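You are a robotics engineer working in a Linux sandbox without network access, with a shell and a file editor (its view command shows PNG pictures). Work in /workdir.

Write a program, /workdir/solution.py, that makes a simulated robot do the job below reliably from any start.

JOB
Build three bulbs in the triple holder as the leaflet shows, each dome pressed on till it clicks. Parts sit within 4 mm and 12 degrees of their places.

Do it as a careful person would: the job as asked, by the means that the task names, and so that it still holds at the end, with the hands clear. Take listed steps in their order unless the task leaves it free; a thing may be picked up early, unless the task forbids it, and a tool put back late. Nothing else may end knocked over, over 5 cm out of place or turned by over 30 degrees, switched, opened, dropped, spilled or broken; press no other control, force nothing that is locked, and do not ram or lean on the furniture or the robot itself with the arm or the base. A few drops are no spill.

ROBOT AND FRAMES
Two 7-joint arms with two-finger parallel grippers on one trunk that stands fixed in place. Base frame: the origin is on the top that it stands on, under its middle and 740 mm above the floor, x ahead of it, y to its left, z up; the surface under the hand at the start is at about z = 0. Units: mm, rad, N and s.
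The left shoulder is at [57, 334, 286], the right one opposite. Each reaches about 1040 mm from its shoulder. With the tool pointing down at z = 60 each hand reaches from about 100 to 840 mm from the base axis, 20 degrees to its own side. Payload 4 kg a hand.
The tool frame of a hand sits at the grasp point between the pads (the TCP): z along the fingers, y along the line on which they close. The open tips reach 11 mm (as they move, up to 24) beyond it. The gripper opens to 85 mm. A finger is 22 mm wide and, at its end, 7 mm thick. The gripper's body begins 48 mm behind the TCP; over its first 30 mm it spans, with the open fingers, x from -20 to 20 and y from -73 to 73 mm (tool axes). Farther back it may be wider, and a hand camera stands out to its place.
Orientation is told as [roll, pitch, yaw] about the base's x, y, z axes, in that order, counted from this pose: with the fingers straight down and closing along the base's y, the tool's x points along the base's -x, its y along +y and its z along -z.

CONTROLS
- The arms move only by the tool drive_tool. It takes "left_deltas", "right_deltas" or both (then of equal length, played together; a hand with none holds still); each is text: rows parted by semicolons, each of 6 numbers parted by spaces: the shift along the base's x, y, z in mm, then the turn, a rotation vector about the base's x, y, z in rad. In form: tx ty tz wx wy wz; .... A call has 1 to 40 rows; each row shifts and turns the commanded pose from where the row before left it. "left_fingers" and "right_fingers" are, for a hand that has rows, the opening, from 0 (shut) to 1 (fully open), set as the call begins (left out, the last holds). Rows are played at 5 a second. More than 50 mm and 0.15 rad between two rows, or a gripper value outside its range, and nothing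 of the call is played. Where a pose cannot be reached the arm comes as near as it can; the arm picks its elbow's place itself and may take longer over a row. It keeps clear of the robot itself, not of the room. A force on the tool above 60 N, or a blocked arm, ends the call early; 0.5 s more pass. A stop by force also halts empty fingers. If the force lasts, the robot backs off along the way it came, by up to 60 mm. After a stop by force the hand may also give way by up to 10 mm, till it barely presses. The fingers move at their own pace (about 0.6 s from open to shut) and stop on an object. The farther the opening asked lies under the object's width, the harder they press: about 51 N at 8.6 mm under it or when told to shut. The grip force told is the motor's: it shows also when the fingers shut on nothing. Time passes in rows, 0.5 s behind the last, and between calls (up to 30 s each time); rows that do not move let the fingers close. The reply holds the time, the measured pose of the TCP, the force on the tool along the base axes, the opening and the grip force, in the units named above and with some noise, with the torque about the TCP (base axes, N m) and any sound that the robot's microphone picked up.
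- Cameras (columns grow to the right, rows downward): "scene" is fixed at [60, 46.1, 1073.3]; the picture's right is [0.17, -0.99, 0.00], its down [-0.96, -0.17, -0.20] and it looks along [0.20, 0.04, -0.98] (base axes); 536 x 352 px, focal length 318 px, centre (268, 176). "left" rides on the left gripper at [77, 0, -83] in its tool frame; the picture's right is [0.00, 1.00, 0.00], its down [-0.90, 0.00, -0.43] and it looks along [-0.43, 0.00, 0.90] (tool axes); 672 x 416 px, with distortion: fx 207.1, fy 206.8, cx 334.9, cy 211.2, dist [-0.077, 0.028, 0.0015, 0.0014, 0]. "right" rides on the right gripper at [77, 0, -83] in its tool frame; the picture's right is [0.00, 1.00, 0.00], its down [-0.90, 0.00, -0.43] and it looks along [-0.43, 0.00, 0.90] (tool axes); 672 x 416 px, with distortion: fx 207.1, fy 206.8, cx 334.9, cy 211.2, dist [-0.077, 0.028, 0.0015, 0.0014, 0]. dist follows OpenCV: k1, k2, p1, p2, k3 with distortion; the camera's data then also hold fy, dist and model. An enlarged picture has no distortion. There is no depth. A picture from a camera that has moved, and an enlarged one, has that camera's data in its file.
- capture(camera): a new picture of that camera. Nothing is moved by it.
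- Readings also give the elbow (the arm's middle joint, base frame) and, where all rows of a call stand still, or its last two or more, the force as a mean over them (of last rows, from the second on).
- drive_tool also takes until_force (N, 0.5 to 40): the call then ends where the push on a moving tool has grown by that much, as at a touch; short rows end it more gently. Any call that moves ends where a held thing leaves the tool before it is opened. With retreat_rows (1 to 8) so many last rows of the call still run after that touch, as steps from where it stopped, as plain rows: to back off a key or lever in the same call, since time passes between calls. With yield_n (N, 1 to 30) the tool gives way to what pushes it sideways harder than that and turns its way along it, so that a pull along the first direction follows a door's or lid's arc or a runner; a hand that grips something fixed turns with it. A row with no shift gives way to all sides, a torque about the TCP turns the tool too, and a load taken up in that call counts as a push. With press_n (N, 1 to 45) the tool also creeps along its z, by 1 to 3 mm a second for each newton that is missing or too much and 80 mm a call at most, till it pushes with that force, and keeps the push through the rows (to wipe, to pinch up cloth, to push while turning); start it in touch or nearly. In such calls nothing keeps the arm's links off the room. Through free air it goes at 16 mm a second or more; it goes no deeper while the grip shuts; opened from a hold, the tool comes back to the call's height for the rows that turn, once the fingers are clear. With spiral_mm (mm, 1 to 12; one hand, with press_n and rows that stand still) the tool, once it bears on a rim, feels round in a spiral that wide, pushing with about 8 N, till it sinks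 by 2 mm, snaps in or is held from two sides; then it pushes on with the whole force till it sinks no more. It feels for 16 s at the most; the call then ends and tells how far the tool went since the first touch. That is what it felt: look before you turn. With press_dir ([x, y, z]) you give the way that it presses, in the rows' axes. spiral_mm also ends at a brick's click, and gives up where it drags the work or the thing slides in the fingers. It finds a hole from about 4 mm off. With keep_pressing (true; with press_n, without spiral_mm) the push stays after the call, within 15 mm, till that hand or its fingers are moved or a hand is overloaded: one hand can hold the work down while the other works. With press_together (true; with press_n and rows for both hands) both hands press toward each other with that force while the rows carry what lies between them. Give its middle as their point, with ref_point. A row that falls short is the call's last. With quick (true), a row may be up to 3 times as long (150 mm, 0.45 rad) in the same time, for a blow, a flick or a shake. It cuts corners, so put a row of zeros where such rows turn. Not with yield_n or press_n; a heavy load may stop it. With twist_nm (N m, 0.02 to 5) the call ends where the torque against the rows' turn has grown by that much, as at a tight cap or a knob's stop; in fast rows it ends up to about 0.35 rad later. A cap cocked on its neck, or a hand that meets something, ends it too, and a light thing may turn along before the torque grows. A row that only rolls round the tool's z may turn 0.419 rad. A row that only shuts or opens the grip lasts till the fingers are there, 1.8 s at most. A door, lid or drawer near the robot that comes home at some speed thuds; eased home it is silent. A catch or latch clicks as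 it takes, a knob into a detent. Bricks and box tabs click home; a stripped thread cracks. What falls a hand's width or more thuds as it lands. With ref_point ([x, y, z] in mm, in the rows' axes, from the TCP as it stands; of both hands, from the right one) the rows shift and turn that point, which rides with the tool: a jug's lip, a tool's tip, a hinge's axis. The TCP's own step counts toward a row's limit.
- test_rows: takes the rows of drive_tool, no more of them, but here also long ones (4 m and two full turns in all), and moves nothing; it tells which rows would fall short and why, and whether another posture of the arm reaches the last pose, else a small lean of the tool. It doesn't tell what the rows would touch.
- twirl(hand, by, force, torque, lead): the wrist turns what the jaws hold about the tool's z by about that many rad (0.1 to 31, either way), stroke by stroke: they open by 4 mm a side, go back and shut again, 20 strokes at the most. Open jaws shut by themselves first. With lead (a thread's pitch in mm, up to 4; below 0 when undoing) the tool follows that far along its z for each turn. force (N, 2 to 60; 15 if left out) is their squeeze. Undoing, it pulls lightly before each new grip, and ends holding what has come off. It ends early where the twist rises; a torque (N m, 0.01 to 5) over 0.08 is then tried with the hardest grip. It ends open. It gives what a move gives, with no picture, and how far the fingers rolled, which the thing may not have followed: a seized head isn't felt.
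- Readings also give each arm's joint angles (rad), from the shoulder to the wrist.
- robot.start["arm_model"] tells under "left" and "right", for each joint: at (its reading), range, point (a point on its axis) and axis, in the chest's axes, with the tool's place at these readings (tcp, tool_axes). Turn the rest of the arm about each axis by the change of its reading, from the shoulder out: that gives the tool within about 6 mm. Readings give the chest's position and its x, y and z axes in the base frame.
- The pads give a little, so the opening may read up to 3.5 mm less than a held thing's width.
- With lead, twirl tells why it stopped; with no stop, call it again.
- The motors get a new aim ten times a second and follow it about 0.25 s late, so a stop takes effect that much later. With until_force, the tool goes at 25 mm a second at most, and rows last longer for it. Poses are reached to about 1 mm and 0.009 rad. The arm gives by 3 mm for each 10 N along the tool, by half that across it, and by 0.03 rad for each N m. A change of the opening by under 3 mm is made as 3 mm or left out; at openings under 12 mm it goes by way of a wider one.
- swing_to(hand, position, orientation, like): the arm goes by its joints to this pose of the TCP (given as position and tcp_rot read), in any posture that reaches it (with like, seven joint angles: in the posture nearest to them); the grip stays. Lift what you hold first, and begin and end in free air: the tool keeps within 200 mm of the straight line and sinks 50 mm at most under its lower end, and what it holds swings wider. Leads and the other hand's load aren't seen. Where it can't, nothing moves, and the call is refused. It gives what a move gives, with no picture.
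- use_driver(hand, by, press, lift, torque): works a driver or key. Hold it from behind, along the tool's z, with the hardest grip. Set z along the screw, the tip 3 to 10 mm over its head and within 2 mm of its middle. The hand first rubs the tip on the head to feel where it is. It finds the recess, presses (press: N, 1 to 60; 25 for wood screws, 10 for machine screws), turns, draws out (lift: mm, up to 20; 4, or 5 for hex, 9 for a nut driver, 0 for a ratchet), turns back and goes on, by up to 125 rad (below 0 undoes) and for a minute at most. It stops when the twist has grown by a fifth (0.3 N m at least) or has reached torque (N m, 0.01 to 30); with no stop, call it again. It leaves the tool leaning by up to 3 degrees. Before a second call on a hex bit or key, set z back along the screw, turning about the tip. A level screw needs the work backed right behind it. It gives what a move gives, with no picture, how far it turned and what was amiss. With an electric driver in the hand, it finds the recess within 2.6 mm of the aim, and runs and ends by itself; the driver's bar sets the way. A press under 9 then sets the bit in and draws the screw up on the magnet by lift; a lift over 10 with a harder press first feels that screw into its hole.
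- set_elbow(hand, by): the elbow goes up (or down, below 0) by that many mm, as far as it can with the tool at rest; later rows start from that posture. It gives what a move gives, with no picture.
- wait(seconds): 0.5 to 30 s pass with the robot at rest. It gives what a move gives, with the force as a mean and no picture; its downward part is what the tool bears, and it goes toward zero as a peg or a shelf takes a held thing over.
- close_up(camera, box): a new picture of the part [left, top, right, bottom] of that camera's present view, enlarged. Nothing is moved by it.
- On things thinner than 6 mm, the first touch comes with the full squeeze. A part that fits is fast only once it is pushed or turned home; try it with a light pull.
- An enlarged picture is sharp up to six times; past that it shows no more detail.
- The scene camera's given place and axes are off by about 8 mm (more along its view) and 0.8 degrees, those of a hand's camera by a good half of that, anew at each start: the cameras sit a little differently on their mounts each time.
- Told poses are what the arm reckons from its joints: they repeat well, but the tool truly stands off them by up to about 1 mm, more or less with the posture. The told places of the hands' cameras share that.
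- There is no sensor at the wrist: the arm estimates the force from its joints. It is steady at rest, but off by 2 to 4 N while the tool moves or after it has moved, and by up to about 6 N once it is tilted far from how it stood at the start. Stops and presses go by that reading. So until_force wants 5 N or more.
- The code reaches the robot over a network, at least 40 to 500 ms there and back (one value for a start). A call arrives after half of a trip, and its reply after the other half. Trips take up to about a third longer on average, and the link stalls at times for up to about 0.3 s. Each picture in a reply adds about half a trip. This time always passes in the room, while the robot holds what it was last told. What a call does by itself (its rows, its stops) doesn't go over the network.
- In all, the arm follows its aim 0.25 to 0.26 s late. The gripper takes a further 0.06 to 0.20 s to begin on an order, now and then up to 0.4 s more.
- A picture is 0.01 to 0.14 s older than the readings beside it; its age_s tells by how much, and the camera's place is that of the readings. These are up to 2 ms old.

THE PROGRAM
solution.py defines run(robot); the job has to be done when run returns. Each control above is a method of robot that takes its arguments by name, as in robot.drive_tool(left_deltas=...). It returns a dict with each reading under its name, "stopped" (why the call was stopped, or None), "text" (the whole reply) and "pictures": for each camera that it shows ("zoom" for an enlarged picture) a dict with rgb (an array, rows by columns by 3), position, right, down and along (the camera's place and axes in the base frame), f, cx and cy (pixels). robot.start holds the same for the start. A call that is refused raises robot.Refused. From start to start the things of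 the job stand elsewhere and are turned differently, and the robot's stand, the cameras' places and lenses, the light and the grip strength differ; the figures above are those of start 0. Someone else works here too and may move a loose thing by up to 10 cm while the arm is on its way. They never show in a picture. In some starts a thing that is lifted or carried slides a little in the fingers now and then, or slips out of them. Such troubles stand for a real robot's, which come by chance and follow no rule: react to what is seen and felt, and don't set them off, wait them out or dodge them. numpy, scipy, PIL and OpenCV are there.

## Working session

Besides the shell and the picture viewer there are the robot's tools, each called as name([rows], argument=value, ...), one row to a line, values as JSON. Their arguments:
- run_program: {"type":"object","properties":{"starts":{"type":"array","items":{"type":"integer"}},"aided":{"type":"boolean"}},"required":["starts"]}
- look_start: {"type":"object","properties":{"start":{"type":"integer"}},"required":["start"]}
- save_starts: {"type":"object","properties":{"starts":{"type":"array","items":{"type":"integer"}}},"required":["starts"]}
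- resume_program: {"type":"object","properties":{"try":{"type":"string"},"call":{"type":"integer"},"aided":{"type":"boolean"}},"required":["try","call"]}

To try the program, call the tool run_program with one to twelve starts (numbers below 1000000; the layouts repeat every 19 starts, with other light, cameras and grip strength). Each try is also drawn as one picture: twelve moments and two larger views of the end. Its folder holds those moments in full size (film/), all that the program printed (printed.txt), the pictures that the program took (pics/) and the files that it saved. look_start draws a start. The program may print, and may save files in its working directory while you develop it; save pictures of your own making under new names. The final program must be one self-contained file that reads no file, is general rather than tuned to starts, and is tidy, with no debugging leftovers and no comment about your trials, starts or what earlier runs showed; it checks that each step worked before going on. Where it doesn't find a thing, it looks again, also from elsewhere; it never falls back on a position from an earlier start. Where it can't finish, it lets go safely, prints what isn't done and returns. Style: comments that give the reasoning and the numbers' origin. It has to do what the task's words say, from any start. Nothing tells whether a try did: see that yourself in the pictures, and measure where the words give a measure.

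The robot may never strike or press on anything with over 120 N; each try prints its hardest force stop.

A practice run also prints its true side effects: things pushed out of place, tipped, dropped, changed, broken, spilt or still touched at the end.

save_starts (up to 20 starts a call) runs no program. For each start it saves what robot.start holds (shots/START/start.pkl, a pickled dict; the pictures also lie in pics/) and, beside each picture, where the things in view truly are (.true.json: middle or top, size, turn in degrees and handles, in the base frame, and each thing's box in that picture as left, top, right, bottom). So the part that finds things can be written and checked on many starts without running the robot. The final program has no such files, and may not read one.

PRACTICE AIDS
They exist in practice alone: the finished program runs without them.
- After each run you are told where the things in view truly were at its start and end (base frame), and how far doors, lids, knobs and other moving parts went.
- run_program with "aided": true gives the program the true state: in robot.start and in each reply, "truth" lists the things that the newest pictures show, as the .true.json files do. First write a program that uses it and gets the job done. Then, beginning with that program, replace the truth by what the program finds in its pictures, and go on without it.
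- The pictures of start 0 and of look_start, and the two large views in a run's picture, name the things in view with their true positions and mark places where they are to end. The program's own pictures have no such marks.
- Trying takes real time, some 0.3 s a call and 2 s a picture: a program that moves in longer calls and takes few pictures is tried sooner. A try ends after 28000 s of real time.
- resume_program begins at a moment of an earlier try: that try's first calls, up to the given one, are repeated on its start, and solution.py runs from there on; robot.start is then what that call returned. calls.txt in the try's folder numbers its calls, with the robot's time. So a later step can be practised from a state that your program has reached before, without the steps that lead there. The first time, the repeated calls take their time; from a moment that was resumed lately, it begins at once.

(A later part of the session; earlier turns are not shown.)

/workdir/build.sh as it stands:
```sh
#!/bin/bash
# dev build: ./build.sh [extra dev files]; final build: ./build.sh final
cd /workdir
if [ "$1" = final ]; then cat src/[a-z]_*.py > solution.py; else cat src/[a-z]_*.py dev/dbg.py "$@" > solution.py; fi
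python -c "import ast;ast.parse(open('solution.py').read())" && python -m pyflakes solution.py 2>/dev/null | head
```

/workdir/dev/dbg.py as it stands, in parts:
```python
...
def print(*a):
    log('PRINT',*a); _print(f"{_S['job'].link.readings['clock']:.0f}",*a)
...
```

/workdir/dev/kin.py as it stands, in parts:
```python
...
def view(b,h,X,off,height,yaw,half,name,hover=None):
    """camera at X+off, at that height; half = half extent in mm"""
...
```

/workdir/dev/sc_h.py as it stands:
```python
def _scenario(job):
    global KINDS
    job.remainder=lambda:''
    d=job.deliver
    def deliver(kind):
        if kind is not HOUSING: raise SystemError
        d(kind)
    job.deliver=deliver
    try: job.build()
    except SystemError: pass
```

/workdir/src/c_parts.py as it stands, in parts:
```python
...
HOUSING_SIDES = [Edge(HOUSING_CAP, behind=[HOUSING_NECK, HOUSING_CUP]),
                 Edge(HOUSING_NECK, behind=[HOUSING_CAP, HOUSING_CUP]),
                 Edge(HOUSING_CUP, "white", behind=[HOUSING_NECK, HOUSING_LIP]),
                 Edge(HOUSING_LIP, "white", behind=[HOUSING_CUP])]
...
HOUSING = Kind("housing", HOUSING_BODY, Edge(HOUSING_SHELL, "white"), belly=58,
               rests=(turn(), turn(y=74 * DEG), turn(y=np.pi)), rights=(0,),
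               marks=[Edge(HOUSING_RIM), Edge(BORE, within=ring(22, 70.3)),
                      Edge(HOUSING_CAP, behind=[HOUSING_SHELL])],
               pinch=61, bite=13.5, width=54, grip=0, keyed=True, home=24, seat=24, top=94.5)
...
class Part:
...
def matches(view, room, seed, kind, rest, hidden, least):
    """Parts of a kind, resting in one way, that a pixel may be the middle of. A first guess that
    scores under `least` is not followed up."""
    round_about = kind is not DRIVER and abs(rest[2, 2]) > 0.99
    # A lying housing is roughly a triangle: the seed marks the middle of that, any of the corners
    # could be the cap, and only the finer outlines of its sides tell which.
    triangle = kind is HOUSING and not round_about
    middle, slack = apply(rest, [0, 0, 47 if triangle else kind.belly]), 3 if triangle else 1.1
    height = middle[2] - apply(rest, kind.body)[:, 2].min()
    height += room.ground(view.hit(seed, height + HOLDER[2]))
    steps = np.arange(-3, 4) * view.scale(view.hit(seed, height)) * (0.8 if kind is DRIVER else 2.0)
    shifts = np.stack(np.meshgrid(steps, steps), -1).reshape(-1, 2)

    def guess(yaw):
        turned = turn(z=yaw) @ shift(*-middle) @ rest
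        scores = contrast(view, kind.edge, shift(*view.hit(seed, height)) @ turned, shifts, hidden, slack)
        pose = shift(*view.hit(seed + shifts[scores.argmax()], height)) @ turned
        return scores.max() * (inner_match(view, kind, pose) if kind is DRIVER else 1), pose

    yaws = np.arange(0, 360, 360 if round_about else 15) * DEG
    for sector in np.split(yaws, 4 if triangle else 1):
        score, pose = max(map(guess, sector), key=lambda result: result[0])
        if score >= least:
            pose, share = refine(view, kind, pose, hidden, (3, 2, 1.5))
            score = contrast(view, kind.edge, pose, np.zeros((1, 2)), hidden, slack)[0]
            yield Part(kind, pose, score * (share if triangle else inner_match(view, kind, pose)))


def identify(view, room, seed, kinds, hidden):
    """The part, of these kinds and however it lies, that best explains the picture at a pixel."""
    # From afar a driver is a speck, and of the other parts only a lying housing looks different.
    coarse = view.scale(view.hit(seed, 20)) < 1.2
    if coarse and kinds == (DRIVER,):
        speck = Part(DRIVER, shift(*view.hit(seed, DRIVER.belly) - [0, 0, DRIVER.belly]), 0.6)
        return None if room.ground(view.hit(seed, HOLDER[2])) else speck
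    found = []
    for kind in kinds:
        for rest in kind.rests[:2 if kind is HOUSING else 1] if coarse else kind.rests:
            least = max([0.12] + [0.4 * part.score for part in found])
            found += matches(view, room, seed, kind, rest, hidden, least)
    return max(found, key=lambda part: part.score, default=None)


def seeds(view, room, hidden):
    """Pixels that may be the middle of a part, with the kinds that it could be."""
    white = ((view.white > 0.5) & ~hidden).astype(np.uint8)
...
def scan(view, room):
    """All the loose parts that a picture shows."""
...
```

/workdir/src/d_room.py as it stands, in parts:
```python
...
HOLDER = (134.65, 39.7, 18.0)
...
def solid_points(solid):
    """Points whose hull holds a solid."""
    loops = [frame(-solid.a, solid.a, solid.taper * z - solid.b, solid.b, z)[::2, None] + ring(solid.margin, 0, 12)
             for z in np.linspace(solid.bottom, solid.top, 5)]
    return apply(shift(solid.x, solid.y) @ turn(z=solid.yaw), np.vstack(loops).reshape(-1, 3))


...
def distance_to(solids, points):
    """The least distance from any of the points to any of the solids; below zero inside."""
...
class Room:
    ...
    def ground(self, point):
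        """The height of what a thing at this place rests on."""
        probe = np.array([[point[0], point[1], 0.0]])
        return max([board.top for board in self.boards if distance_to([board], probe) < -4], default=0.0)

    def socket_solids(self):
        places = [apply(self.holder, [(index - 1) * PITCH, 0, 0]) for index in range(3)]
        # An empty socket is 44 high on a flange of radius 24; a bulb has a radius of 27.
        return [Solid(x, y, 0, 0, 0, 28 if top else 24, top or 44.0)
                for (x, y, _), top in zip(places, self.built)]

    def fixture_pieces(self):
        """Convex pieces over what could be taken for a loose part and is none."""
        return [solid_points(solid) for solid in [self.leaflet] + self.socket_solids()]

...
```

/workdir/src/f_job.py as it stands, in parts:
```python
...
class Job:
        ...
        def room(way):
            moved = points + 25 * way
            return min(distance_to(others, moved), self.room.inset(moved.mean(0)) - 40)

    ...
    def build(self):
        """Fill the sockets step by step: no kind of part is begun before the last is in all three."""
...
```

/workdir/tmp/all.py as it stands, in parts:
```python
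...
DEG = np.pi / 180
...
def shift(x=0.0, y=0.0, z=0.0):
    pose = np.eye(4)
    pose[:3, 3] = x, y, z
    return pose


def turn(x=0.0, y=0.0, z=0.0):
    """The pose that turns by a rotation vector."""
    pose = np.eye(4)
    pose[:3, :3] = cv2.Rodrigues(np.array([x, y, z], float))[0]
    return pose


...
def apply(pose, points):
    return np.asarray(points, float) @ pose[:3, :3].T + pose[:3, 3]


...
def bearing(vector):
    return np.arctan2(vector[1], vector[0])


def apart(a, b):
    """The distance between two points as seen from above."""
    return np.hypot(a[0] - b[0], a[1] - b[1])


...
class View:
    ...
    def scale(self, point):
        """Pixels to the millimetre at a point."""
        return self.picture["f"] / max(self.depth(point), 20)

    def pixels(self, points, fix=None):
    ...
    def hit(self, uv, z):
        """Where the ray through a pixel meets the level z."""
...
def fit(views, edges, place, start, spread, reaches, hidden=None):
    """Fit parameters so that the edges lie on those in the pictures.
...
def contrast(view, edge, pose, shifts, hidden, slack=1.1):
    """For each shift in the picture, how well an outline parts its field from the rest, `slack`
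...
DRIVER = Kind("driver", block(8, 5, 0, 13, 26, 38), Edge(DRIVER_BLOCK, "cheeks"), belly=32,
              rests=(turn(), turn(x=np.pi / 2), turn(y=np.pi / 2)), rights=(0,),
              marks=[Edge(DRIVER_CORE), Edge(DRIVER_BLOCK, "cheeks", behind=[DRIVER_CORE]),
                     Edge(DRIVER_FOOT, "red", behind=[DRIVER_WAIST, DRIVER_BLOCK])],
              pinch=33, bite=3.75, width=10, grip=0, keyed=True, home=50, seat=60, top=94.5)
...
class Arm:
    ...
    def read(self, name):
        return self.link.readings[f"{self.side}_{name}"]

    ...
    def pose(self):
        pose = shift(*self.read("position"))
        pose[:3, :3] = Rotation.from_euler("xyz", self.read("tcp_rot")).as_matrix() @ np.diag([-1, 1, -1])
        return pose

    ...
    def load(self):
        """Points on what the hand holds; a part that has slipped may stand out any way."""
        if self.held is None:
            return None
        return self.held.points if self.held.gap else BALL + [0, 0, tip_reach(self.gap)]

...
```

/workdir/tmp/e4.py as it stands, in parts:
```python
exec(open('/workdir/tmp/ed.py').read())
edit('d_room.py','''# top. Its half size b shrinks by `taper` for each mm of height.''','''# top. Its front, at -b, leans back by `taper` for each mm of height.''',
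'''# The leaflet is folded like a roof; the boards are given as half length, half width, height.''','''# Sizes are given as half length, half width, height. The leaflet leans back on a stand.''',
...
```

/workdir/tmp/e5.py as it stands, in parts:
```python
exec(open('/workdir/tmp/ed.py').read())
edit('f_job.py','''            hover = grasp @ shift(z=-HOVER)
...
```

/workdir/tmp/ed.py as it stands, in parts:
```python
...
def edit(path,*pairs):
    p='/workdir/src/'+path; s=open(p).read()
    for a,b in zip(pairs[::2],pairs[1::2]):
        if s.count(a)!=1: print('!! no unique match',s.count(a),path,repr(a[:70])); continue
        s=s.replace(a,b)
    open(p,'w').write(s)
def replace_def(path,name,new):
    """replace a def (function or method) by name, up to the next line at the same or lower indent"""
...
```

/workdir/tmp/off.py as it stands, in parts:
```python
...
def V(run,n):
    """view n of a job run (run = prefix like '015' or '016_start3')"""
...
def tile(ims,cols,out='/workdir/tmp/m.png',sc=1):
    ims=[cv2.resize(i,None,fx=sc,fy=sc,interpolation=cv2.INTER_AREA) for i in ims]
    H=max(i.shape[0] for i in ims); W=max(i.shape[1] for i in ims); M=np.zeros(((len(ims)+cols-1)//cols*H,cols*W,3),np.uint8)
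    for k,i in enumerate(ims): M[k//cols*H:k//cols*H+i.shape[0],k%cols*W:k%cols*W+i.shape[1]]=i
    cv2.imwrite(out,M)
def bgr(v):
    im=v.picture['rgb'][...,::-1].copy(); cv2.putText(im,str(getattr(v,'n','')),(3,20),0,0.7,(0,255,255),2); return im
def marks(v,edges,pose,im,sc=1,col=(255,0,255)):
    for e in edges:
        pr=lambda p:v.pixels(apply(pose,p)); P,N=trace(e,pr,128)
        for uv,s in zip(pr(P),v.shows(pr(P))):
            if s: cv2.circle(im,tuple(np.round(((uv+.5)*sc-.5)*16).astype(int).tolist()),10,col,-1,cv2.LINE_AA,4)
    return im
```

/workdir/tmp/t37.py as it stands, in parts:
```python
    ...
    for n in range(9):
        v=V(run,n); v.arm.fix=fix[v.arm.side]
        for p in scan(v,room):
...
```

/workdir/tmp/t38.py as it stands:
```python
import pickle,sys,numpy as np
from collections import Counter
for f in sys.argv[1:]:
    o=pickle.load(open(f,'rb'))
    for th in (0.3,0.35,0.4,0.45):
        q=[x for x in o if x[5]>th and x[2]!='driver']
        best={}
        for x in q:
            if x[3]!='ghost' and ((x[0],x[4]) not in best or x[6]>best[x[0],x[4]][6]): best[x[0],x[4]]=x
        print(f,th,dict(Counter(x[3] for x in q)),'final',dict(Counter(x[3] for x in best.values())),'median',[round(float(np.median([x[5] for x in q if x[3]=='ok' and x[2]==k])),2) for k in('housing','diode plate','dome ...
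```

```bash
cd /workdir && grep -n " V[0-9]* right f" runs/035_start102/log.txt | awk '$2>540 && $2<552'; cat > dev/sc_d.py <<'EOF'
def _scenario(job):
    d=job.deliver
    def deliver(kind):
        if kind is not DRIVER: raise SystemError
        d(kind)
    job.deliver=deliver
    try: job.build()
    except SystemError: pass
EOF
N=$(grep " V[0-9]* right f" runs/035_start102/log.txt | awk '$1>540 && $1<552' | tail -1 | awk '{print substr($2,2)}'); python tmp/mkres.py 035_start102 $N 1 2 2 dev/sc_d.py
cat > tmp/t40.py <<'EOF'
exec(open('/workdir/tmp/off.py').read())
tile([bgr(V(run,n)) for run,n in (('035_start103',71),('035_start103',72))],2)
EOF
python tmp/t40.py
```

```text
818:  546.2   V70 right f 207
829:  549.3   V71 right f 495
830:  549.3   V72 right f 207
clock 549.3 ['394 549.3 s drive_tool', '395 549.4 s close_up', '396 549.5 s capture']
```

View /workdir/tmp/m.png

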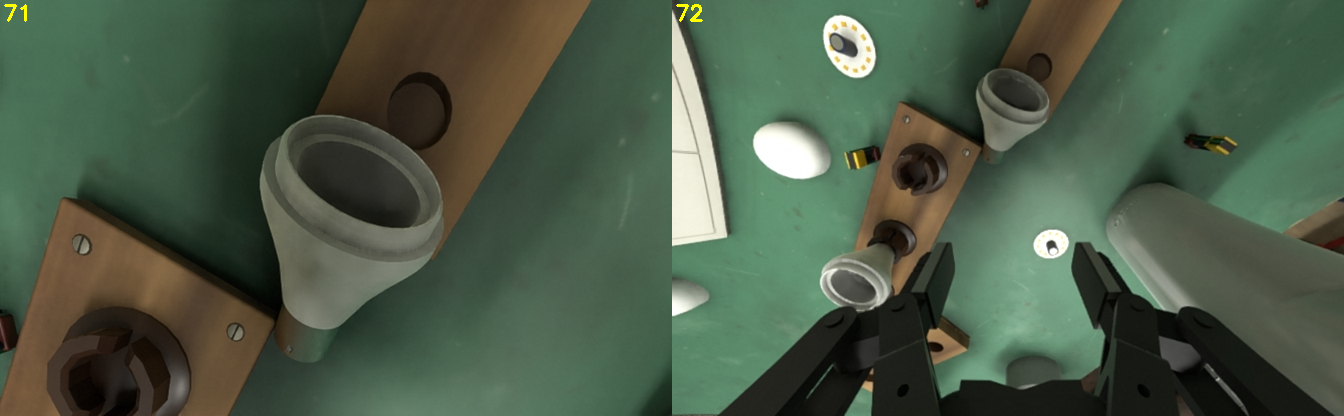

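resume_program(try="035_start102", call=396, aided=true)

```text
start 102: the program ran to its end; ended at 730 s after 107 calls; force stops 0; side effects: none; picture: runs/038_start102/film.png
truly, at the start (base frame, mm): bulb housing middle [352.0, 222.0, 35.0], turned 172.0 degrees; lamp driver middle [390.0, -178.0, 19.0], turned 48.0 degrees; diode plate middle [161.0, -212.0, 8.0], turned -27.0 degrees; bulb housing middle [425.0, -116.0, 35.0], turned 94.0 degrees; lamp driver middle [155.0, -92.0, 19.0], turned -45.0 degrees; diode plate middle [359.0, -340.0, 8.0], turned 0.0 degrees; bulb housing middle [159.0, -22.0, 35.0], turned -126.0 degrees; lamp driver middle [311.0, -426.0, 19.0], turned -110.0 degrees; diode plate middle [435.0, -310.0, 8.0], turned 2.0 degrees; bulb dome middle [388.0, 391.0, 16.0], turned -104.0 degrees; bulb dome middle [171.0, 101.0, 16.0], turned -132.0 degrees; bulb dome middle [346.0, 65.0, 16.0], turned -176.0 degrees; housing board middle [260.0, 170.0, 11.0], turned -90.0 degrees; leaflet middle [627.0, -51.0, 133.0], turned -89.0 degrees
truly, at the end (base frame, mm): bulb housing middle [300.0, -35.0, 59.0], turned 90.0 degrees; lamp driver middle [300.0, -124.0, 69.0], turned 90.0 degrees; diode plate middle [161.0, -212.0, 8.0], turned -27.0 degrees; bulb housing middle [300.0, -215.0, 59.0], turned -90.0 degrees; lamp driver middle [299.0, -34.0, 69.0], turned -90.0 degrees; diode plate middle [359.0, -340.0, 8.0], turned 0.0 degrees; bulb housing middle [300.0, -125.0, 59.0], turned -90.0 degrees; lamp driver middle [300.0, -215.0, 69.0], turned 90.0 degrees; diode plate middle [435.0, -310.0, 8.0], turned 2.0 degrees; bulb dome middle [388.0, 391.0, 16.0], turned -104.0 degrees; bulb dome middle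 [171.0, 101.0, 16.0], turned -132.0 degrees; bulb dome middle [346.0, 65.0, 16.0], turned -176.0 degrees; driver board block middle [250.0, -400.0, 9.0], turned -90.0 degrees
730 filled [2, 2, 2]
```

```bash
cd /workdir && cat tmp/t37.log; python tmp/t38.py tmp/t37_b.pkl | tail -30; cat tmp/t31.py
```

```text
1557 188.714778467
tmp/t37_b.pkl 0.3 {'ok': 1193, 'ghost': 13, 'wrong': 7} final {'ok': 225} median [0.84, 0.99, 0.9]
tmp/t37_b.pkl 0.35 {'ok': 1193, 'ghost': 13, 'wrong': 7} final {'ok': 225} median [0.84, 0.99, 0.9]
tmp/t37_b.pkl 0.4 {'ok': 1191, 'ghost': 9, 'wrong': 6} final {'ok': 225} median [0.84, 0.99, 0.9]
tmp/t37_b.pkl 0.45 {'ok': 1175, 'wrong': 5, 'ghost': 6} final {'ok': 225} median [0.84, 0.99, 0.9]
# lying housing test set
exec(open('/workdir/tmp/off.py').read())
import re
CASES=[('026_start28',128,200,(181.6,-71.8),24),('031_start28',0,0,(181.6,-71.8),24),('020_start53',244,330,(122.2,41.8),-78),('022_start53',246,272,(60.6,-112.5),-4),
('023_start35',204,226,(64.4,-123.3),-144),('023_start29',273,295,(19.6,220.7),-22),('026_start29',278,285,(398.9,172.5),-164)]
def views(run,t0,t1):
    return [int(m.group(2)) for l in open(f'/workdir/runs/{run}/log.txt') if (m:=re.match(r'\s*([\d.]+)\s+V(\d+) ',l)) and t0<=float(m.group(1))<=t1]
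T=[]
for run,t0,t1,xy,yaw in CASES:
    ns=views(run,t0,t1) if t1 else range(2,17)
    T+=[(run,n,xy,yaw) for n in list(ns)[:14]]
T+=[('031_start28',n,(204,-119),120) for n in (17,18,19,20) if os.path.exists(f'/workdir/runs/031_start28/v{n:03d}.pkl')]
ims=[];ok=bad=miss=0;t=time.process_time()
for run,n,xy,yaw in T:
    v=V(run,n); P=np.r_[xy,26]
    if v.steepness(P)<0.6 or not v.shows(v.pixels(P+ring(25,0,8))).all(): continue
    ps=[p for p in scan(v,v.room) if apart(p.middle,P)<45]
    good=[p for p in ps if p.kind is HOUSING and p.lying and apart(p.middle,P)<4 and abs(wrap(bearing(p.pose[:2,0])-yaw*DEG))<8*DEG]
    best=max(ps,key=lambda p:p.trust) if ps else None
    st='ok ' if best in good else 'BAD' if ps else 'miss'
    ok+=st=='ok ';bad+=st=='BAD';miss+=st=='miss'
    if st!='ok ' or os.environ.get('ALL'):
        print(st,run,n,'sc%.1f st%.2f'%(v.scale(P),v.steepness(P)),[(p.kind.name,p.middle.round(1).tolist(),round(bearing(p.pose[:2,0])/DEG),p.pose[2,2].round(2),round(p.score,2)) for p in ps])
        im=bgr(v)
        for p in ps: marks(v,[p.kind.edge],p.pose,im)
        u,w=v.pixels(P).astype(int); r=int(70*v.scale(P)); im=cv2.copyMakeBorder(im,600,600,600,600,0)[w+600-r:w+600+r,u+600-r:u+600+r]
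        im=cv2.resize(im,(260,260),interpolation=cv2.INTER_CUBIC); cv2.putText(im,f'{run[:3]}_{run[9:]}:{n} {st}',(3,15),0,0.5,(0,255,255),1); ims.append(im)
print('ok',ok,'bad',bad,'miss',miss,'cpu',time.process_time()-t)
if ims: tile(ims[:30],6)
```

```bash
cd /workdir && cat > tmp/e6.py <<'EOF'
exec(open('/workdir/tmp/ed.py').read())
replace_def('c_parts.py','refine','''
def refine(view, kind, pose, hidden, reaches=(4, 2, 1), propped=False):
    """The pose of a part on the top, fitted in place and yaw, and the share of its outline found.
    One that is propped on something may have any tilt."""
    middle, ground = shift(*apply(pose, [0, 0, kind.belly])), apply(pose, kind.body)[:, 2].min()

    def place(x):
        moved = shift(x[0], x[1]) @ middle @ turn(z=x[2]) @ turn(*x[3] * pose[:3, 1]) @ np.linalg.inv(middle) @ pose
        return shift(z=ground - apply(moved, kind.body)[:, 2].min()) @ moved, None

    round_about = kind is not DRIVER and abs(pose[2, 2]) > 0.99
    edges = HOUSING_SIDES if kind is HOUSING and not round_about else [kind.edge]
    x, share = fit([view], edges, place, [0, 0, 0, 0], [6, 6, 1e-6 if round_about else 0.3, 0.2 if propped else 1e-6],
                   reaches, lambda _: hidden)
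    return place(x)[0], share
''')
edit('c_parts.py','''    height = middle[2] - apply(rest, kind.body)[:, 2].min()
    height += room.ground(view.hit(seed, height + HOLDER[2]))
''','''    height = middle[2] - apply(rest, kind.body)[:, 2].min()
    propped = not any(rest is own for own in kind.rests)
    height += 0 if propped else room.ground(view.hit(seed, height + HOLDER[2]))
''',
'''refine(view, kind, pose, hidden, (3, 2, 1.5))''','''refine(view, kind, pose, hidden, (3, 2, 1.5), propped)''',
'''            found += matches(view, room, seed, kind, rest, hidden, least)
''','''            found += matches(view, room, seed, kind, rest, hidden, least)
    if HOUSING in kinds and not coarse and all(part.score < 0.6 for part in found):
        # A housing may have fallen with its cup, or its cap, on something.
        for tilt in (40, 56, 95):
            found += matches(view, room, seed, HOUSING, turn(y=tilt * DEG), hidden, 0.25)
''')
edit('d_room.py','distance_to([board], probe) < -4]','distance_to([board], probe) < 2]')
EOF
python tmp/e6.py; cat > tmp/t45.py <<'EOF'
exec(open('/workdir/tmp/off.py').read())
ims=[]
for run,ns,P in (('035_start103',[56,57,59,60,62,63,65,66,68,69,71,72],(252,-335,30)),('035_start105',[25,27,28,29,30,34,35,36,40,41],(302,51,70))):
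  P=np.array(P,float)
  for n in ns:
    v=V(run,n); t=time.process_time()
    ps=[p for p in scan(v,v.room) if apart(p.middle,P)<45]
    print(run[-3:],n,'sc%.1f'%v.scale(P),[(p.kind.name,p.middle.round(1).tolist(),round(bearing(p.pose[:2,0])/DEG),round(np.degrees(np.arccos(p.pose[2,2]))),round(p.score,2)) for p in ps],round(time.process_time()-t,1))
    im=bgr(v)
    for p in ps: marks(v,HOUSING_SIDES if p.kind is HOUSING else [p.kind.edge],p.pose,im)
    u,w=v.pixels(P).astype(int); r=int(70*v.scale(P)); im=cv2.copyMakeBorder(im,600,600,600,600,0)[w+600-r:w+600+r,u+600-r:u+600+r]
    im=cv2.resize(im,(240,240),interpolation=cv2.INTER_CUBIC); cv2.putText(im,f'{run[9:]}:{n}',(3,15),0,0.5,(0,255,255),1); ims.append(im)
tile(ims,6)
EOF
python tmp/t45.py
```

```text
103 56 sc3.1 [('housing', [254.6, -352.7, 41.6], -84, 56, np.float64(0.73))] 0.7
103 57 sc1.2 [('housing', [254.5, -352.5, 42.1], -84, 55, np.float64(0.73))] 1.4
103 59 sc3.1 [('housing', [254.6, -352.4, 41.5], -84, 56, np.float64(0.65))] 0.7
103 60 sc1.3 [('housing', [254.8, -352.7, 42.7], -84, 54, np.float64(0.56))] 1.3
103 62 sc3.0 [('housing', [254.5, -352.8, 41.8], -84, 56, np.float64(0.65))] 0.7
103 63 sc1.3 [('housing', [254.4, -352.6, 42.3], -84, 55, np.float64(0.59))] 1.1
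103 65 sc3.1 [('housing', [254.5, -352.5, 41.7], -84, 56, np.float64(0.6))] 0.5
103 66 sc1.3 [('housing', [254.9, -352.6, 42.2], -84, 55, np.float64(0.73))] 1.0
103 68 sc3.1 [('housing', [254.6, -352.4, 41.4], -83, 56, np.float64(0.68))] 0.5
103 69 sc1.3 [('housing', [254.7, -352.6, 42.2], -84, 55, np.float64(0.74))] 1.0
103 71 sc3.0 [('housing', [254.7, -352.7, 41.8], -84, 56, np.float64(0.65))] 0.5
103 72 sc1.2 [('housing', [254.7, -352.7, 42.3], -84, 55, np.float64(0.74))] 1.0
105 25 sc0.9 [('housing', [302.0, 51.8, 76.0], 0, 0, np.float64(0.88))] 0.6
105 27 sc1.0 [('housing', [302.2, 51.5, 76.0], 0, 0, np.float64(0.89))] 0.7
105 28 sc3.4 [('housing', [301.9, 51.2, 76.0], 0, 0, np.float64(0.89))] 0.9
105 29 sc1.6 [] 1.2
105 30 sc1.2 [] 1.4
105 34 sc3.1 [('housing', [302.1, 51.3, 76.0], 0, 0, np.float64(0.87))] 0.8
105 35 sc1.6 [('housing', [302.0, 51.3, 76.0], 0, 0, np.float64(0.88)), ('diode plate', [328.1, 41.0, 32.4], -17, 137, np.float64(0.36))] 1.2
105 36 sc1.2 [] 1.2
105 40 sc3.0 [('housing', [302.0, 51.2, 76.0], 0, 0, np.float64(0.87))] 0.8
105 41 sc1.6 [('housing', [302.0, 51.2, 76.0], 0, 0, np.float64(0.87)), ('diode plate', [328.2, 41.6, 32.4], -14, 137, np.float64(0.35))] 1.2
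```

View /workdir/tmp/m.png

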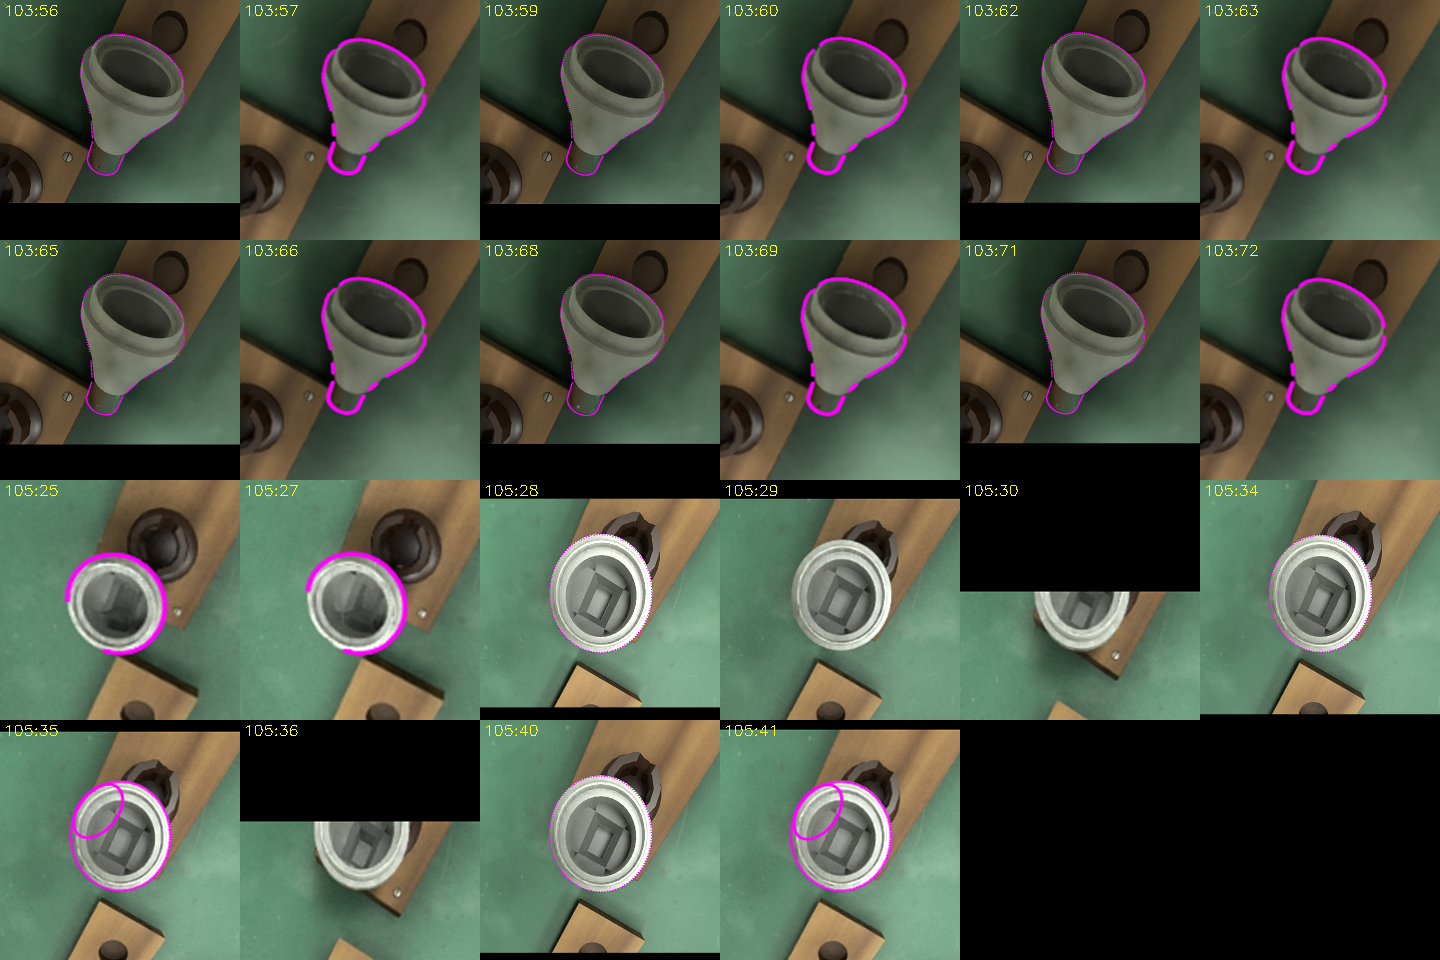

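```bash
cd /workdir && cat > tmp/e7.py <<'EOF'
exec(open('/workdir/tmp/ed.py').read())
edit('d_room.py','''        return [solid_points(solid) for solid in [self.leaflet] + self.socket_solids()]''',
'''        bulbs = itertools.compress(self.socket_solids(), self.built)
        return [solid_points(solid) for solid in (self.leaflet, *bulbs)]''')
EOF
python tmp/e7.py; sed -i 's/v=V(run,n); v.arm.fix=fix/room.leaflet=room.leaflet._replace(taper=np.tan(24*DEG)); v=V(run,n); v.arm.fix=fix/' tmp/t37.py
(OMP_NUM_THREADS=1 python tmp/t37.py src tmp/t37_c.pkl & (OMP_NUM_THREADS=1 python tmp/t45.py | tail -10;  OMP_NUM_THREADS=1 python tmp/t31.py); wait); python tmp/t38.py tmp/t37_c.pkl | head -4
```

```text
105 25 sc0.9 [('housing', [302.0, 51.8, 76.0], 0, 0, np.float64(0.88)), ('diode plate', [299.5, 16.1, 20.0], 0, 0, np.float64(0.36))] 0.7
105 27 sc1.0 [('housing', [302.2, 51.5, 76.0], 0, 0, np.float64(0.91))] 0.7
105 28 sc3.4 [('housing', [301.9, 51.0, 76.0], 0, 0, np.float64(0.81))] 0.1
105 29 sc1.6 [('housing', [301.8, 51.0, 76.0], 0, 0, np.float64(0.78))] 0.6
105 30 sc1.2 [] 1.3
105 34 sc3.1 [('housing', [302.1, 51.1, 76.0], 0, 0, np.float64(0.76))] 0.1
105 35 sc1.6 [('housing', [302.0, 51.1, 76.0], 0, 0, np.float64(0.78))] 0.6
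105 36 sc1.2 [] 1.0
105 40 sc3.0 [('housing', [302.0, 51.1, 76.0], 0, 0, np.float64(0.76))] 0.1
105 41 sc1.6 [('housing', [302.0, 51.0, 76.0], 0, 0, np.float64(0.77))] 0.6
BAD 026_start28 20 sc0.4 st0.99 [('dome', [175.6, -74.2, 11.0], 0, np.float64(1.0), np.float64(0.47))]
BAD 023_start29 31 sc1.3 st1.00 [('housing', [19.6, 220.5, 27.5], 161, np.float64(-0.07), np.float64(0.46))]
ok 40 bad 2 miss 0 cpu 27.907798262
1629 252.681301568
tmp/t37_c.pkl 0.3 {'ok': 1198, 'ghost': 75, 'wrong': 12} final {'ok': 225} median [0.84, 0.99, 0.9]
tmp/t37_c.pkl 0.35 {'ok': 1198, 'ghost': 75, 'wrong': 12} final {'ok': 225} median [0.84, 0.99, 0.9]
tmp/t37_c.pkl 0.4 {'ok': 1196, 'ghost': 57, 'wrong': 10} final {'ok': 225} median [0.84, 0.99, 0.9]
tmp/t37_c.pkl 0.45 {'ok': 1180, 'ghost': 45, 'wrong': 9} final {'ok': 225} median [0.84, 0.99, 0.9]
```

```bash
cd /workdir && cat > tmp/e8.py <<'EOF'
exec(open('/workdir/tmp/ed.py').read())
edit('d_room.py','''        bulbs = itertools.compress(self.socket_solids(), self.built)
        return [solid_points(solid) for solid in (self.leaflet, *bulbs)]''','''        return [solid_points(solid) for solid in [self.leaflet] + self.socket_solids()]''')
edit('c_parts.py','''    if HOUSING in kinds and not coarse and all(part.score < 0.6 for part in found):
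        # A housing may have fallen with its cup, or its cap, on something.
''','''    by_board = distance_to(room.boards, view.hit(seed, 30)[None]) < 45
    if HOUSING in kinds and by_board and not coarse and all(part.score < 0.6 for part in found):
        # A housing may have fallen with its cup, or its cap, on the board.
''','''    One that is propped on something may have any tilt."""''','''    One that is propped on a board may have any tilt."""''')
EOF
python tmp/e8.py
(OMP_NUM_THREADS=1 python tmp/t37.py src tmp/t37_c.pkl & (OMP_NUM_THREADS=1 python tmp/t45.py | head -12 | cut -c1-70;  OMP_NUM_THREADS=1 python tmp/t31.py); wait); python tmp/t38.py tmp/t37_c.pkl | head -4; grep " V[0-9]* right f" runs/035_start103/log.txt | tail -22 | head -8; grep -n "CHAOS\|is_home" runs/035_start103/log.txt | cut -c1-120
```

```text
103 56 sc3.1 [('housing', [254.6, -352.7, 41.6], -84, 56, np.float64(0
103 57 sc1.2 [('housing', [254.5, -352.5, 42.1], -84, 55, np.float64(0
103 59 sc3.1 [('housing', [254.6, -352.4, 41.5], -84, 56, np.float64(0
103 60 sc1.3 [('housing', [254.8, -352.7, 42.7], -84, 54, np.float64(0
103 62 sc3.0 [('housing', [254.5, -352.8, 41.8], -84, 56, np.float64(0
103 63 sc1.3 [('housing', [254.4, -352.6, 42.3], -84, 55, np.float64(0
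103 65 sc3.1 [('housing', [254.5, -352.5, 41.7], -84, 56, np.float64(0
103 66 sc1.3 [('housing', [254.9, -352.6, 42.2], -84, 55, np.float64(0
103 68 sc3.1 [('housing', [254.6, -352.4, 41.4], -83, 56, np.float64(0
103 69 sc1.3 [('housing', [254.7, -352.6, 42.2], -84, 55, np.float64(0
103 71 sc3.0 [('housing', [254.7, -352.7, 41.8], -84, 56, np.float64(0
103 72 sc1.2 [('housing', [254.7, -352.7, 42.3], -84, 55, np.float64(0
BAD 026_start28 20 sc0.4 st0.99 [('dome', [175.6, -74.2, 11.0], 0, np.float64(1.0), np.float64(0.47))]
ok 41 bad 1 miss 0 cpu 31.094272782
1562 267.828230297
tmp/t37_c.pkl 0.3 {'ok': 1193, 'ghost': 13, 'wrong': 12} final {'ok': 225} median [0.84, 0.99, 0.9]
tmp/t37_c.pkl 0.35 {'ok': 1193, 'ghost': 13, 'wrong': 12} final {'ok': 225} median [0.84, 0.99, 0.9]
tmp/t37_c.pkl 0.4 {'ok': 1191, 'ghost': 9, 'wrong': 10} final {'ok': 225} median [0.84, 0.99, 0.9]
tmp/t37_c.pkl 0.45 {'ok': 1175, 'wrong': 9, 'ghost': 6} final {'ok': 225} median [0.84, 0.99, 0.9]
    0.0 V1 right f 207
   32.5 V2 right f 207
   34.8 V3 right f 207
   39.4 V4 right f 207
   42.2 V5 right f 207
  105.0   V13 right f 288
  110.2   V14 right f 431
  114.6   V15 right f 288
163:  171.2   CHAOS drop housing [ 247. -280.  129.]
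198:  182.4   is_home V21 housing P[ 300.37 -264.45    0.  ]h90.1z[0.0, 0.0, 1.0]
292:  237.7   is_home V28 housing P[ 300.17 -174.45    0.  ]h90.1z[0.0, 0.0, 1.0]
351:  266.5   is_home V33 housing P[299.97 -84.45   0.  ]h90.1z[0.0, 0.0, 1.0]
```

```bash
cd /workdir && python - <<'EOF'
import pickle,numpy as np
np.set_printoptions(precision=1,suppress=True)
a,b=(pickle.load(open(f'tmp/t37_{k}.pkl','rb')) for k in 'bc')
A={(x[0],x[1],x[4]):x for x in a}
for x in b:
    if x[3]=='wrong':
        y=A.get((x[0],x[1],x[4])); print(x[0],x[1],x[2],x[4],round(x[5],2),round(x[6],2),x[7],round(x[8],2),'| before',y and (y[2],y[3],round(y[5],2)))
EOF
grep " V[0-9]* \(right\|left\) f" runs/035_start103/log.txt | awk '$1>266' | head -8
```

```text
033_start28 7 housing ('bulb housing', 237.0, -101.0) 0.85 0.36 [245.5 -89.3  76. ] 1.0 | before ('housing', 'ok', np.float64(0.86))
033_start28 8 housing ('bulb housing', 237.0, -101.0) 0.81 0.17 [241.  -74.3  76. ] 1.0 | before ('housing', 'wrong', np.float64(0.81))
033_start42 2 dome ('diode plate', 416.0, -485.0) 0.44 0.32 [ 411.2 -482.5   11. ] 1.0 | before ('dome', 'wrong', np.float64(0.44))
033_start44 1 housing ('bulb housing', 299.0, 410.0) 0.58 0.24 [299.8 389.7  80. ] 1.0 | before ('housing', 'ok', np.float64(0.9))
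033_start45 7 diode plate ('bulb housing', 159.0, -22.0) 0.5 0.2 [138.2 -30.7   2. ] 1.0 | before ('diode plate', 'wrong', np.float64(0.5))
033_start47 7 housing ('bulb housing', 237.0, -101.0) 0.9 0.38 [247.9 -90.5  76. ] 1.0 | before ('housing', 'ok', np.float64(0.9))
033_start47 8 housing ('bulb housing', 237.0, -101.0) 0.85 0.18 [244.5 -75.1  76. ] 1.0 | before ('housing', 'wrong', np.float64(0.85))
034_start52 3 housing ('bulb housing', 411.0, -105.0) 0.47 0.1 [405.6 -80.3  58. ] 1.0 | before ('housing', 'wrong', np.float64(0.47))
034_start56 0 housing ('bulb dome', 384.0, -53.0) 0.37 0.11 [384.5 -33.4  26.6] 0.28 | before ('housing', 'wrong', np.float64(0.37))
034_start65 2 diode plate ('bulb dome', 537.0, 74.0) 0.36 0.08 [542.5 106.7   2. ] 1.0 | before None
034_start65 4 housing ('bulb housing', 383.0, 158.0) 0.71 0.31 [377.5 191.2  26.6] 0.28 | before ('housing', 'ok', np.float64(0.65))
034_start65 4 housing ('bulb housing', 139.0, -4.0) 0.66 0.26 [157.3 -15.   80. ] 1.0 | before ('housing', 'ok', np.float64(0.82))
  266.5   V33 left f 602
  276.2   V34 right f 390
  276.2   V35 right f 207
  285.3     V36 right f 804
  294.2   V37 right f 207
  312.3   V38 left f 429
  312.3   V39 left f 207
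  318.2   V40 left f 207
```

```bash
cd /workdir && cat > tmp/e9.py <<'EOF'
exec(open('/workdir/tmp/ed.py').read())
edit('c_parts.py','''    height += 0 if propped else room.ground(view.hit(seed, height + HOLDER[2]))
''','''    # Near a board's edge, the sight line leaves open whether the part is on it or beside it.
    grounds = [0] if propped else {room.ground(view.hit(seed, height + rise)) for rise in (0, HOLDER[2])}
''',
'''    def guess(yaw):
        turned = turn(z=yaw) @ shift(*-middle) @ rest
        scores = contrast(view, kind.edge, shift(*view.hit(seed, height)) @ turned, shifts, hidden, slack)
        pose = shift(*view.hit(seed + shifts[scores.argmax()], height)) @ turned
''','''    def guess(yaw, level):
        turned = turn(z=yaw) @ shift(*-middle) @ rest
        scores = contrast(view, kind.edge, shift(*view.hit(seed, level)) @ turned, shifts, hidden, slack)
        pose = shift(*view.hit(seed + shifts[scores.argmax()], level)) @ turned
''',
'''    for sector in np.split(yaws, 4 if triangle else 1):
        score, pose = max(map(guess, sector), key=lambda result: result[0])
''','''    for ground, sector in itertools.product(grounds, np.split(yaws, 4 if triangle else 1)):
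        score, pose = max((guess(yaw, ground + height) for yaw in sector), key=lambda result: result[0])
''')
EOF
python tmp/e9.py
(OMP_NUM_THREADS=1 python tmp/t37.py src tmp/t37_c.pkl & (OMP_NUM_THREADS=1 python tmp/t45.py | tail -10 | cut -c1-70;  OMP_NUM_THREADS=1 python tmp/t31.py); wait); python tmp/t38.py tmp/t37_c.pkl | head -2; tmp/lg.sh 035_start103 266 320 120 | grep -v "^ *[0-9.]* *\. " | grep -v "^     *<" | head -30
```

```text
105 25 sc0.9 [('housing', [302.0, 51.8, 76.0], 0, 0, np.float64(0.88))
105 27 sc1.0 [('housing', [302.2, 51.5, 76.0], 0, 0, np.float64(0.89))
105 28 sc3.4 [] 1.6
105 29 sc1.6 [] 1.5
105 30 sc1.2 [] 1.7
105 34 sc3.1 [('housing', [302.1, 51.3, 76.0], 0, 0, np.float64(0.87))
105 35 sc1.6 [('housing', [302.0, 51.3, 76.0], 0, 0, np.float64(0.88))
105 36 sc1.2 [] 1.5
105 40 sc3.0 [('housing', [302.0, 51.2, 76.0], 0, 0, np.float64(0.87))
105 41 sc1.6 [('housing', [302.0, 51.2, 76.0], 0, 0, np.float64(0.87))
BAD 026_start28 20 sc0.4 st0.99 [('dome', [175.6, -74.2, 11.0], 0, np.float64(1.0), np.float64(0.47))]
ok 41 bad 1 miss 0 cpu 30.138199190999998
1562 263.869455705
tmp/t37_c.pkl 0.3 {'ok': 1199, 'ghost': 13, 'wrong': 6} final {'ok': 225} median [0.84, 0.99, 0.9]
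tmp/t37_c.pkl 0.35 {'ok': 1199, 'ghost': 13, 'wrong': 6} final {'ok': 225} median [0.84, 0.99, 0.9]
  266.5     -> left
  266.5   V33 left f 602
  266.5   is_home V33 housing P[299.97 -84.45   0.  ]h90.1
  266.5     -> True
  266.5 next_pair housing
  266.5   -> (<housing [ 255.8 -364.6   76. ] yaw -0 zz 1.00 s0.46 t0.31 o0>, 0)
  266.5 inspect <housing [ 255.8 -364.6   76. ] yaw -0 zz 1.00 s0.46 t0.31 o0>
  266.5   face [255.839, -364.562, 76.0] 215.00
  276.2     -> right
  276.2   V34 right f 390
  276.2   V35 right f 207
  276.2   TRUTH [('hous', 252, -335, 28)]
  276.2   note_parts (V34, V35)
  276.2     -> None 
  276.2   pocket V34 P[ 253.16 -347.92    0.  ]h-0.0
  276.2   -> <housing [ 253.2 -347.9   58. ] yaw -0 zz 1.00 s0.40 t0.46 o0>  cpu1.2
  276.2 fetch <housing [ 253.2 -347.9   58. ] yaw -0 zz 1.00 s0.40 t0.46 o0> 0
  285.3   take <housing [ 253.2 -347.9   58. ] yaw -0 zz 1.00 s0.40 t0.46 o0> Pick(right h-0 l-7 w54.2)
  285.3     V36 right f 804
  285.3     !! a housing has moved
  285.3   !! a housing has moved
  285.3 PRINT Trying again: a housing has moved.
  285.3 recover
  291.3   face [259.1, -347.6, 0.0] 300 (right, left)
  294.2     -> right
  294.2   V37 right f 207
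  294.2   TRUTH [('hous', 252, -335, 28)]
  294.2   note_parts (V37)
  294.2     -> None 
  294.2 next_pair housing
```

```bash
cd /workdir; python tmp/mkres.py 035_start103 35 0 1 1 dev/sc_h.py
```

```text
clock 276.2 ['178 276.2 s drive_tool', '179 276.3 s close_up', '180 276.5 s capture']
```

resume_program(try="035_start103", call=180, aided=true)

```text
start 103: the program ran to its end; ended at 377 s after 67 calls; force stops 0; side effects: none; picture: runs/039_start103/film.png
truly, at the start (base frame, mm): bulb housing middle [383.0, 158.0, 35.0], turned 59.0 degrees; diode plate middle [396.0, -325.0, 8.0], turned -152.0 degrees; bulb housing middle [445.0, 284.0, 35.0], turned -93.0 degrees; lamp driver middle [353.0, -249.0, 19.0], turned 119.0 degrees; diode plate middle [390.0, -447.0, 8.0], turned 30.0 degrees; bulb housing middle [139.0, -4.0, 35.0], turned -158.0 degrees; lamp driver middle [316.0, -409.0, 19.0], turned -47.0 degrees; diode plate middle [137.0, -248.0, 8.0], turned 70.0 degrees; bulb dome middle [68.0, 165.0, 16.0], turned -110.0 degrees; bulb dome middle [422.0, -214.0, 16.0], turned -139.0 degrees; bulb dome middle [537.0, 74.0, 16.0], turned 100.0 degrees; housing board middle [224.0, 62.0, 11.0], turned -114.0 degrees; tray middle [370.0, 750.0, 14.0], turned -90.0 degrees; leaflet middle [593.0, -264.0, 133.0], turned -87.0 degrees
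truly, at the end (base frame, mm): bulb housing middle [300.0, -175.0, 59.0], turned 90.0 degrees; lamp driver middle [86.0, -419.0, 19.0], turned -176.0 degrees; diode plate middle [396.0, -325.0, 8.0], turned -152.0 degrees; bulb housing middle [300.0, -85.0, 59.0], turned -89.0 degrees; lamp driver middle [353.0, -249.0, 19.0], turned 119.0 degrees; diode plate middle [390.0, -447.0, 8.0], turned 30.0 degrees; bulb housing middle [300.0, -265.0, 59.0], turned 91.0 degrees; lamp driver middle [316.0, -409.0, 19.0], turned -47.0 degrees; diode plate middle [137.0, -248.0, 8.0], turned 70.0 degrees; bulb dome middle [68.0, 165.0, 16.0], turned -110.0 degrees; bulb dome middle [422.0, -214.0, 16.0], turned -139.0 degrees; bulb dome middle [537.0, 74.0, 16.0], turned 100.0 degrees; driver board block middle [250.0, -450.0, 9.0], turned -90.0 degrees
377 filled [1, 1, 1]
```

```bash
cd /workdir && rm -rf tmp/src_039; cp -r src tmp/src_039; ./build.sh dev/chaos.py
```

```text
(no output)
```

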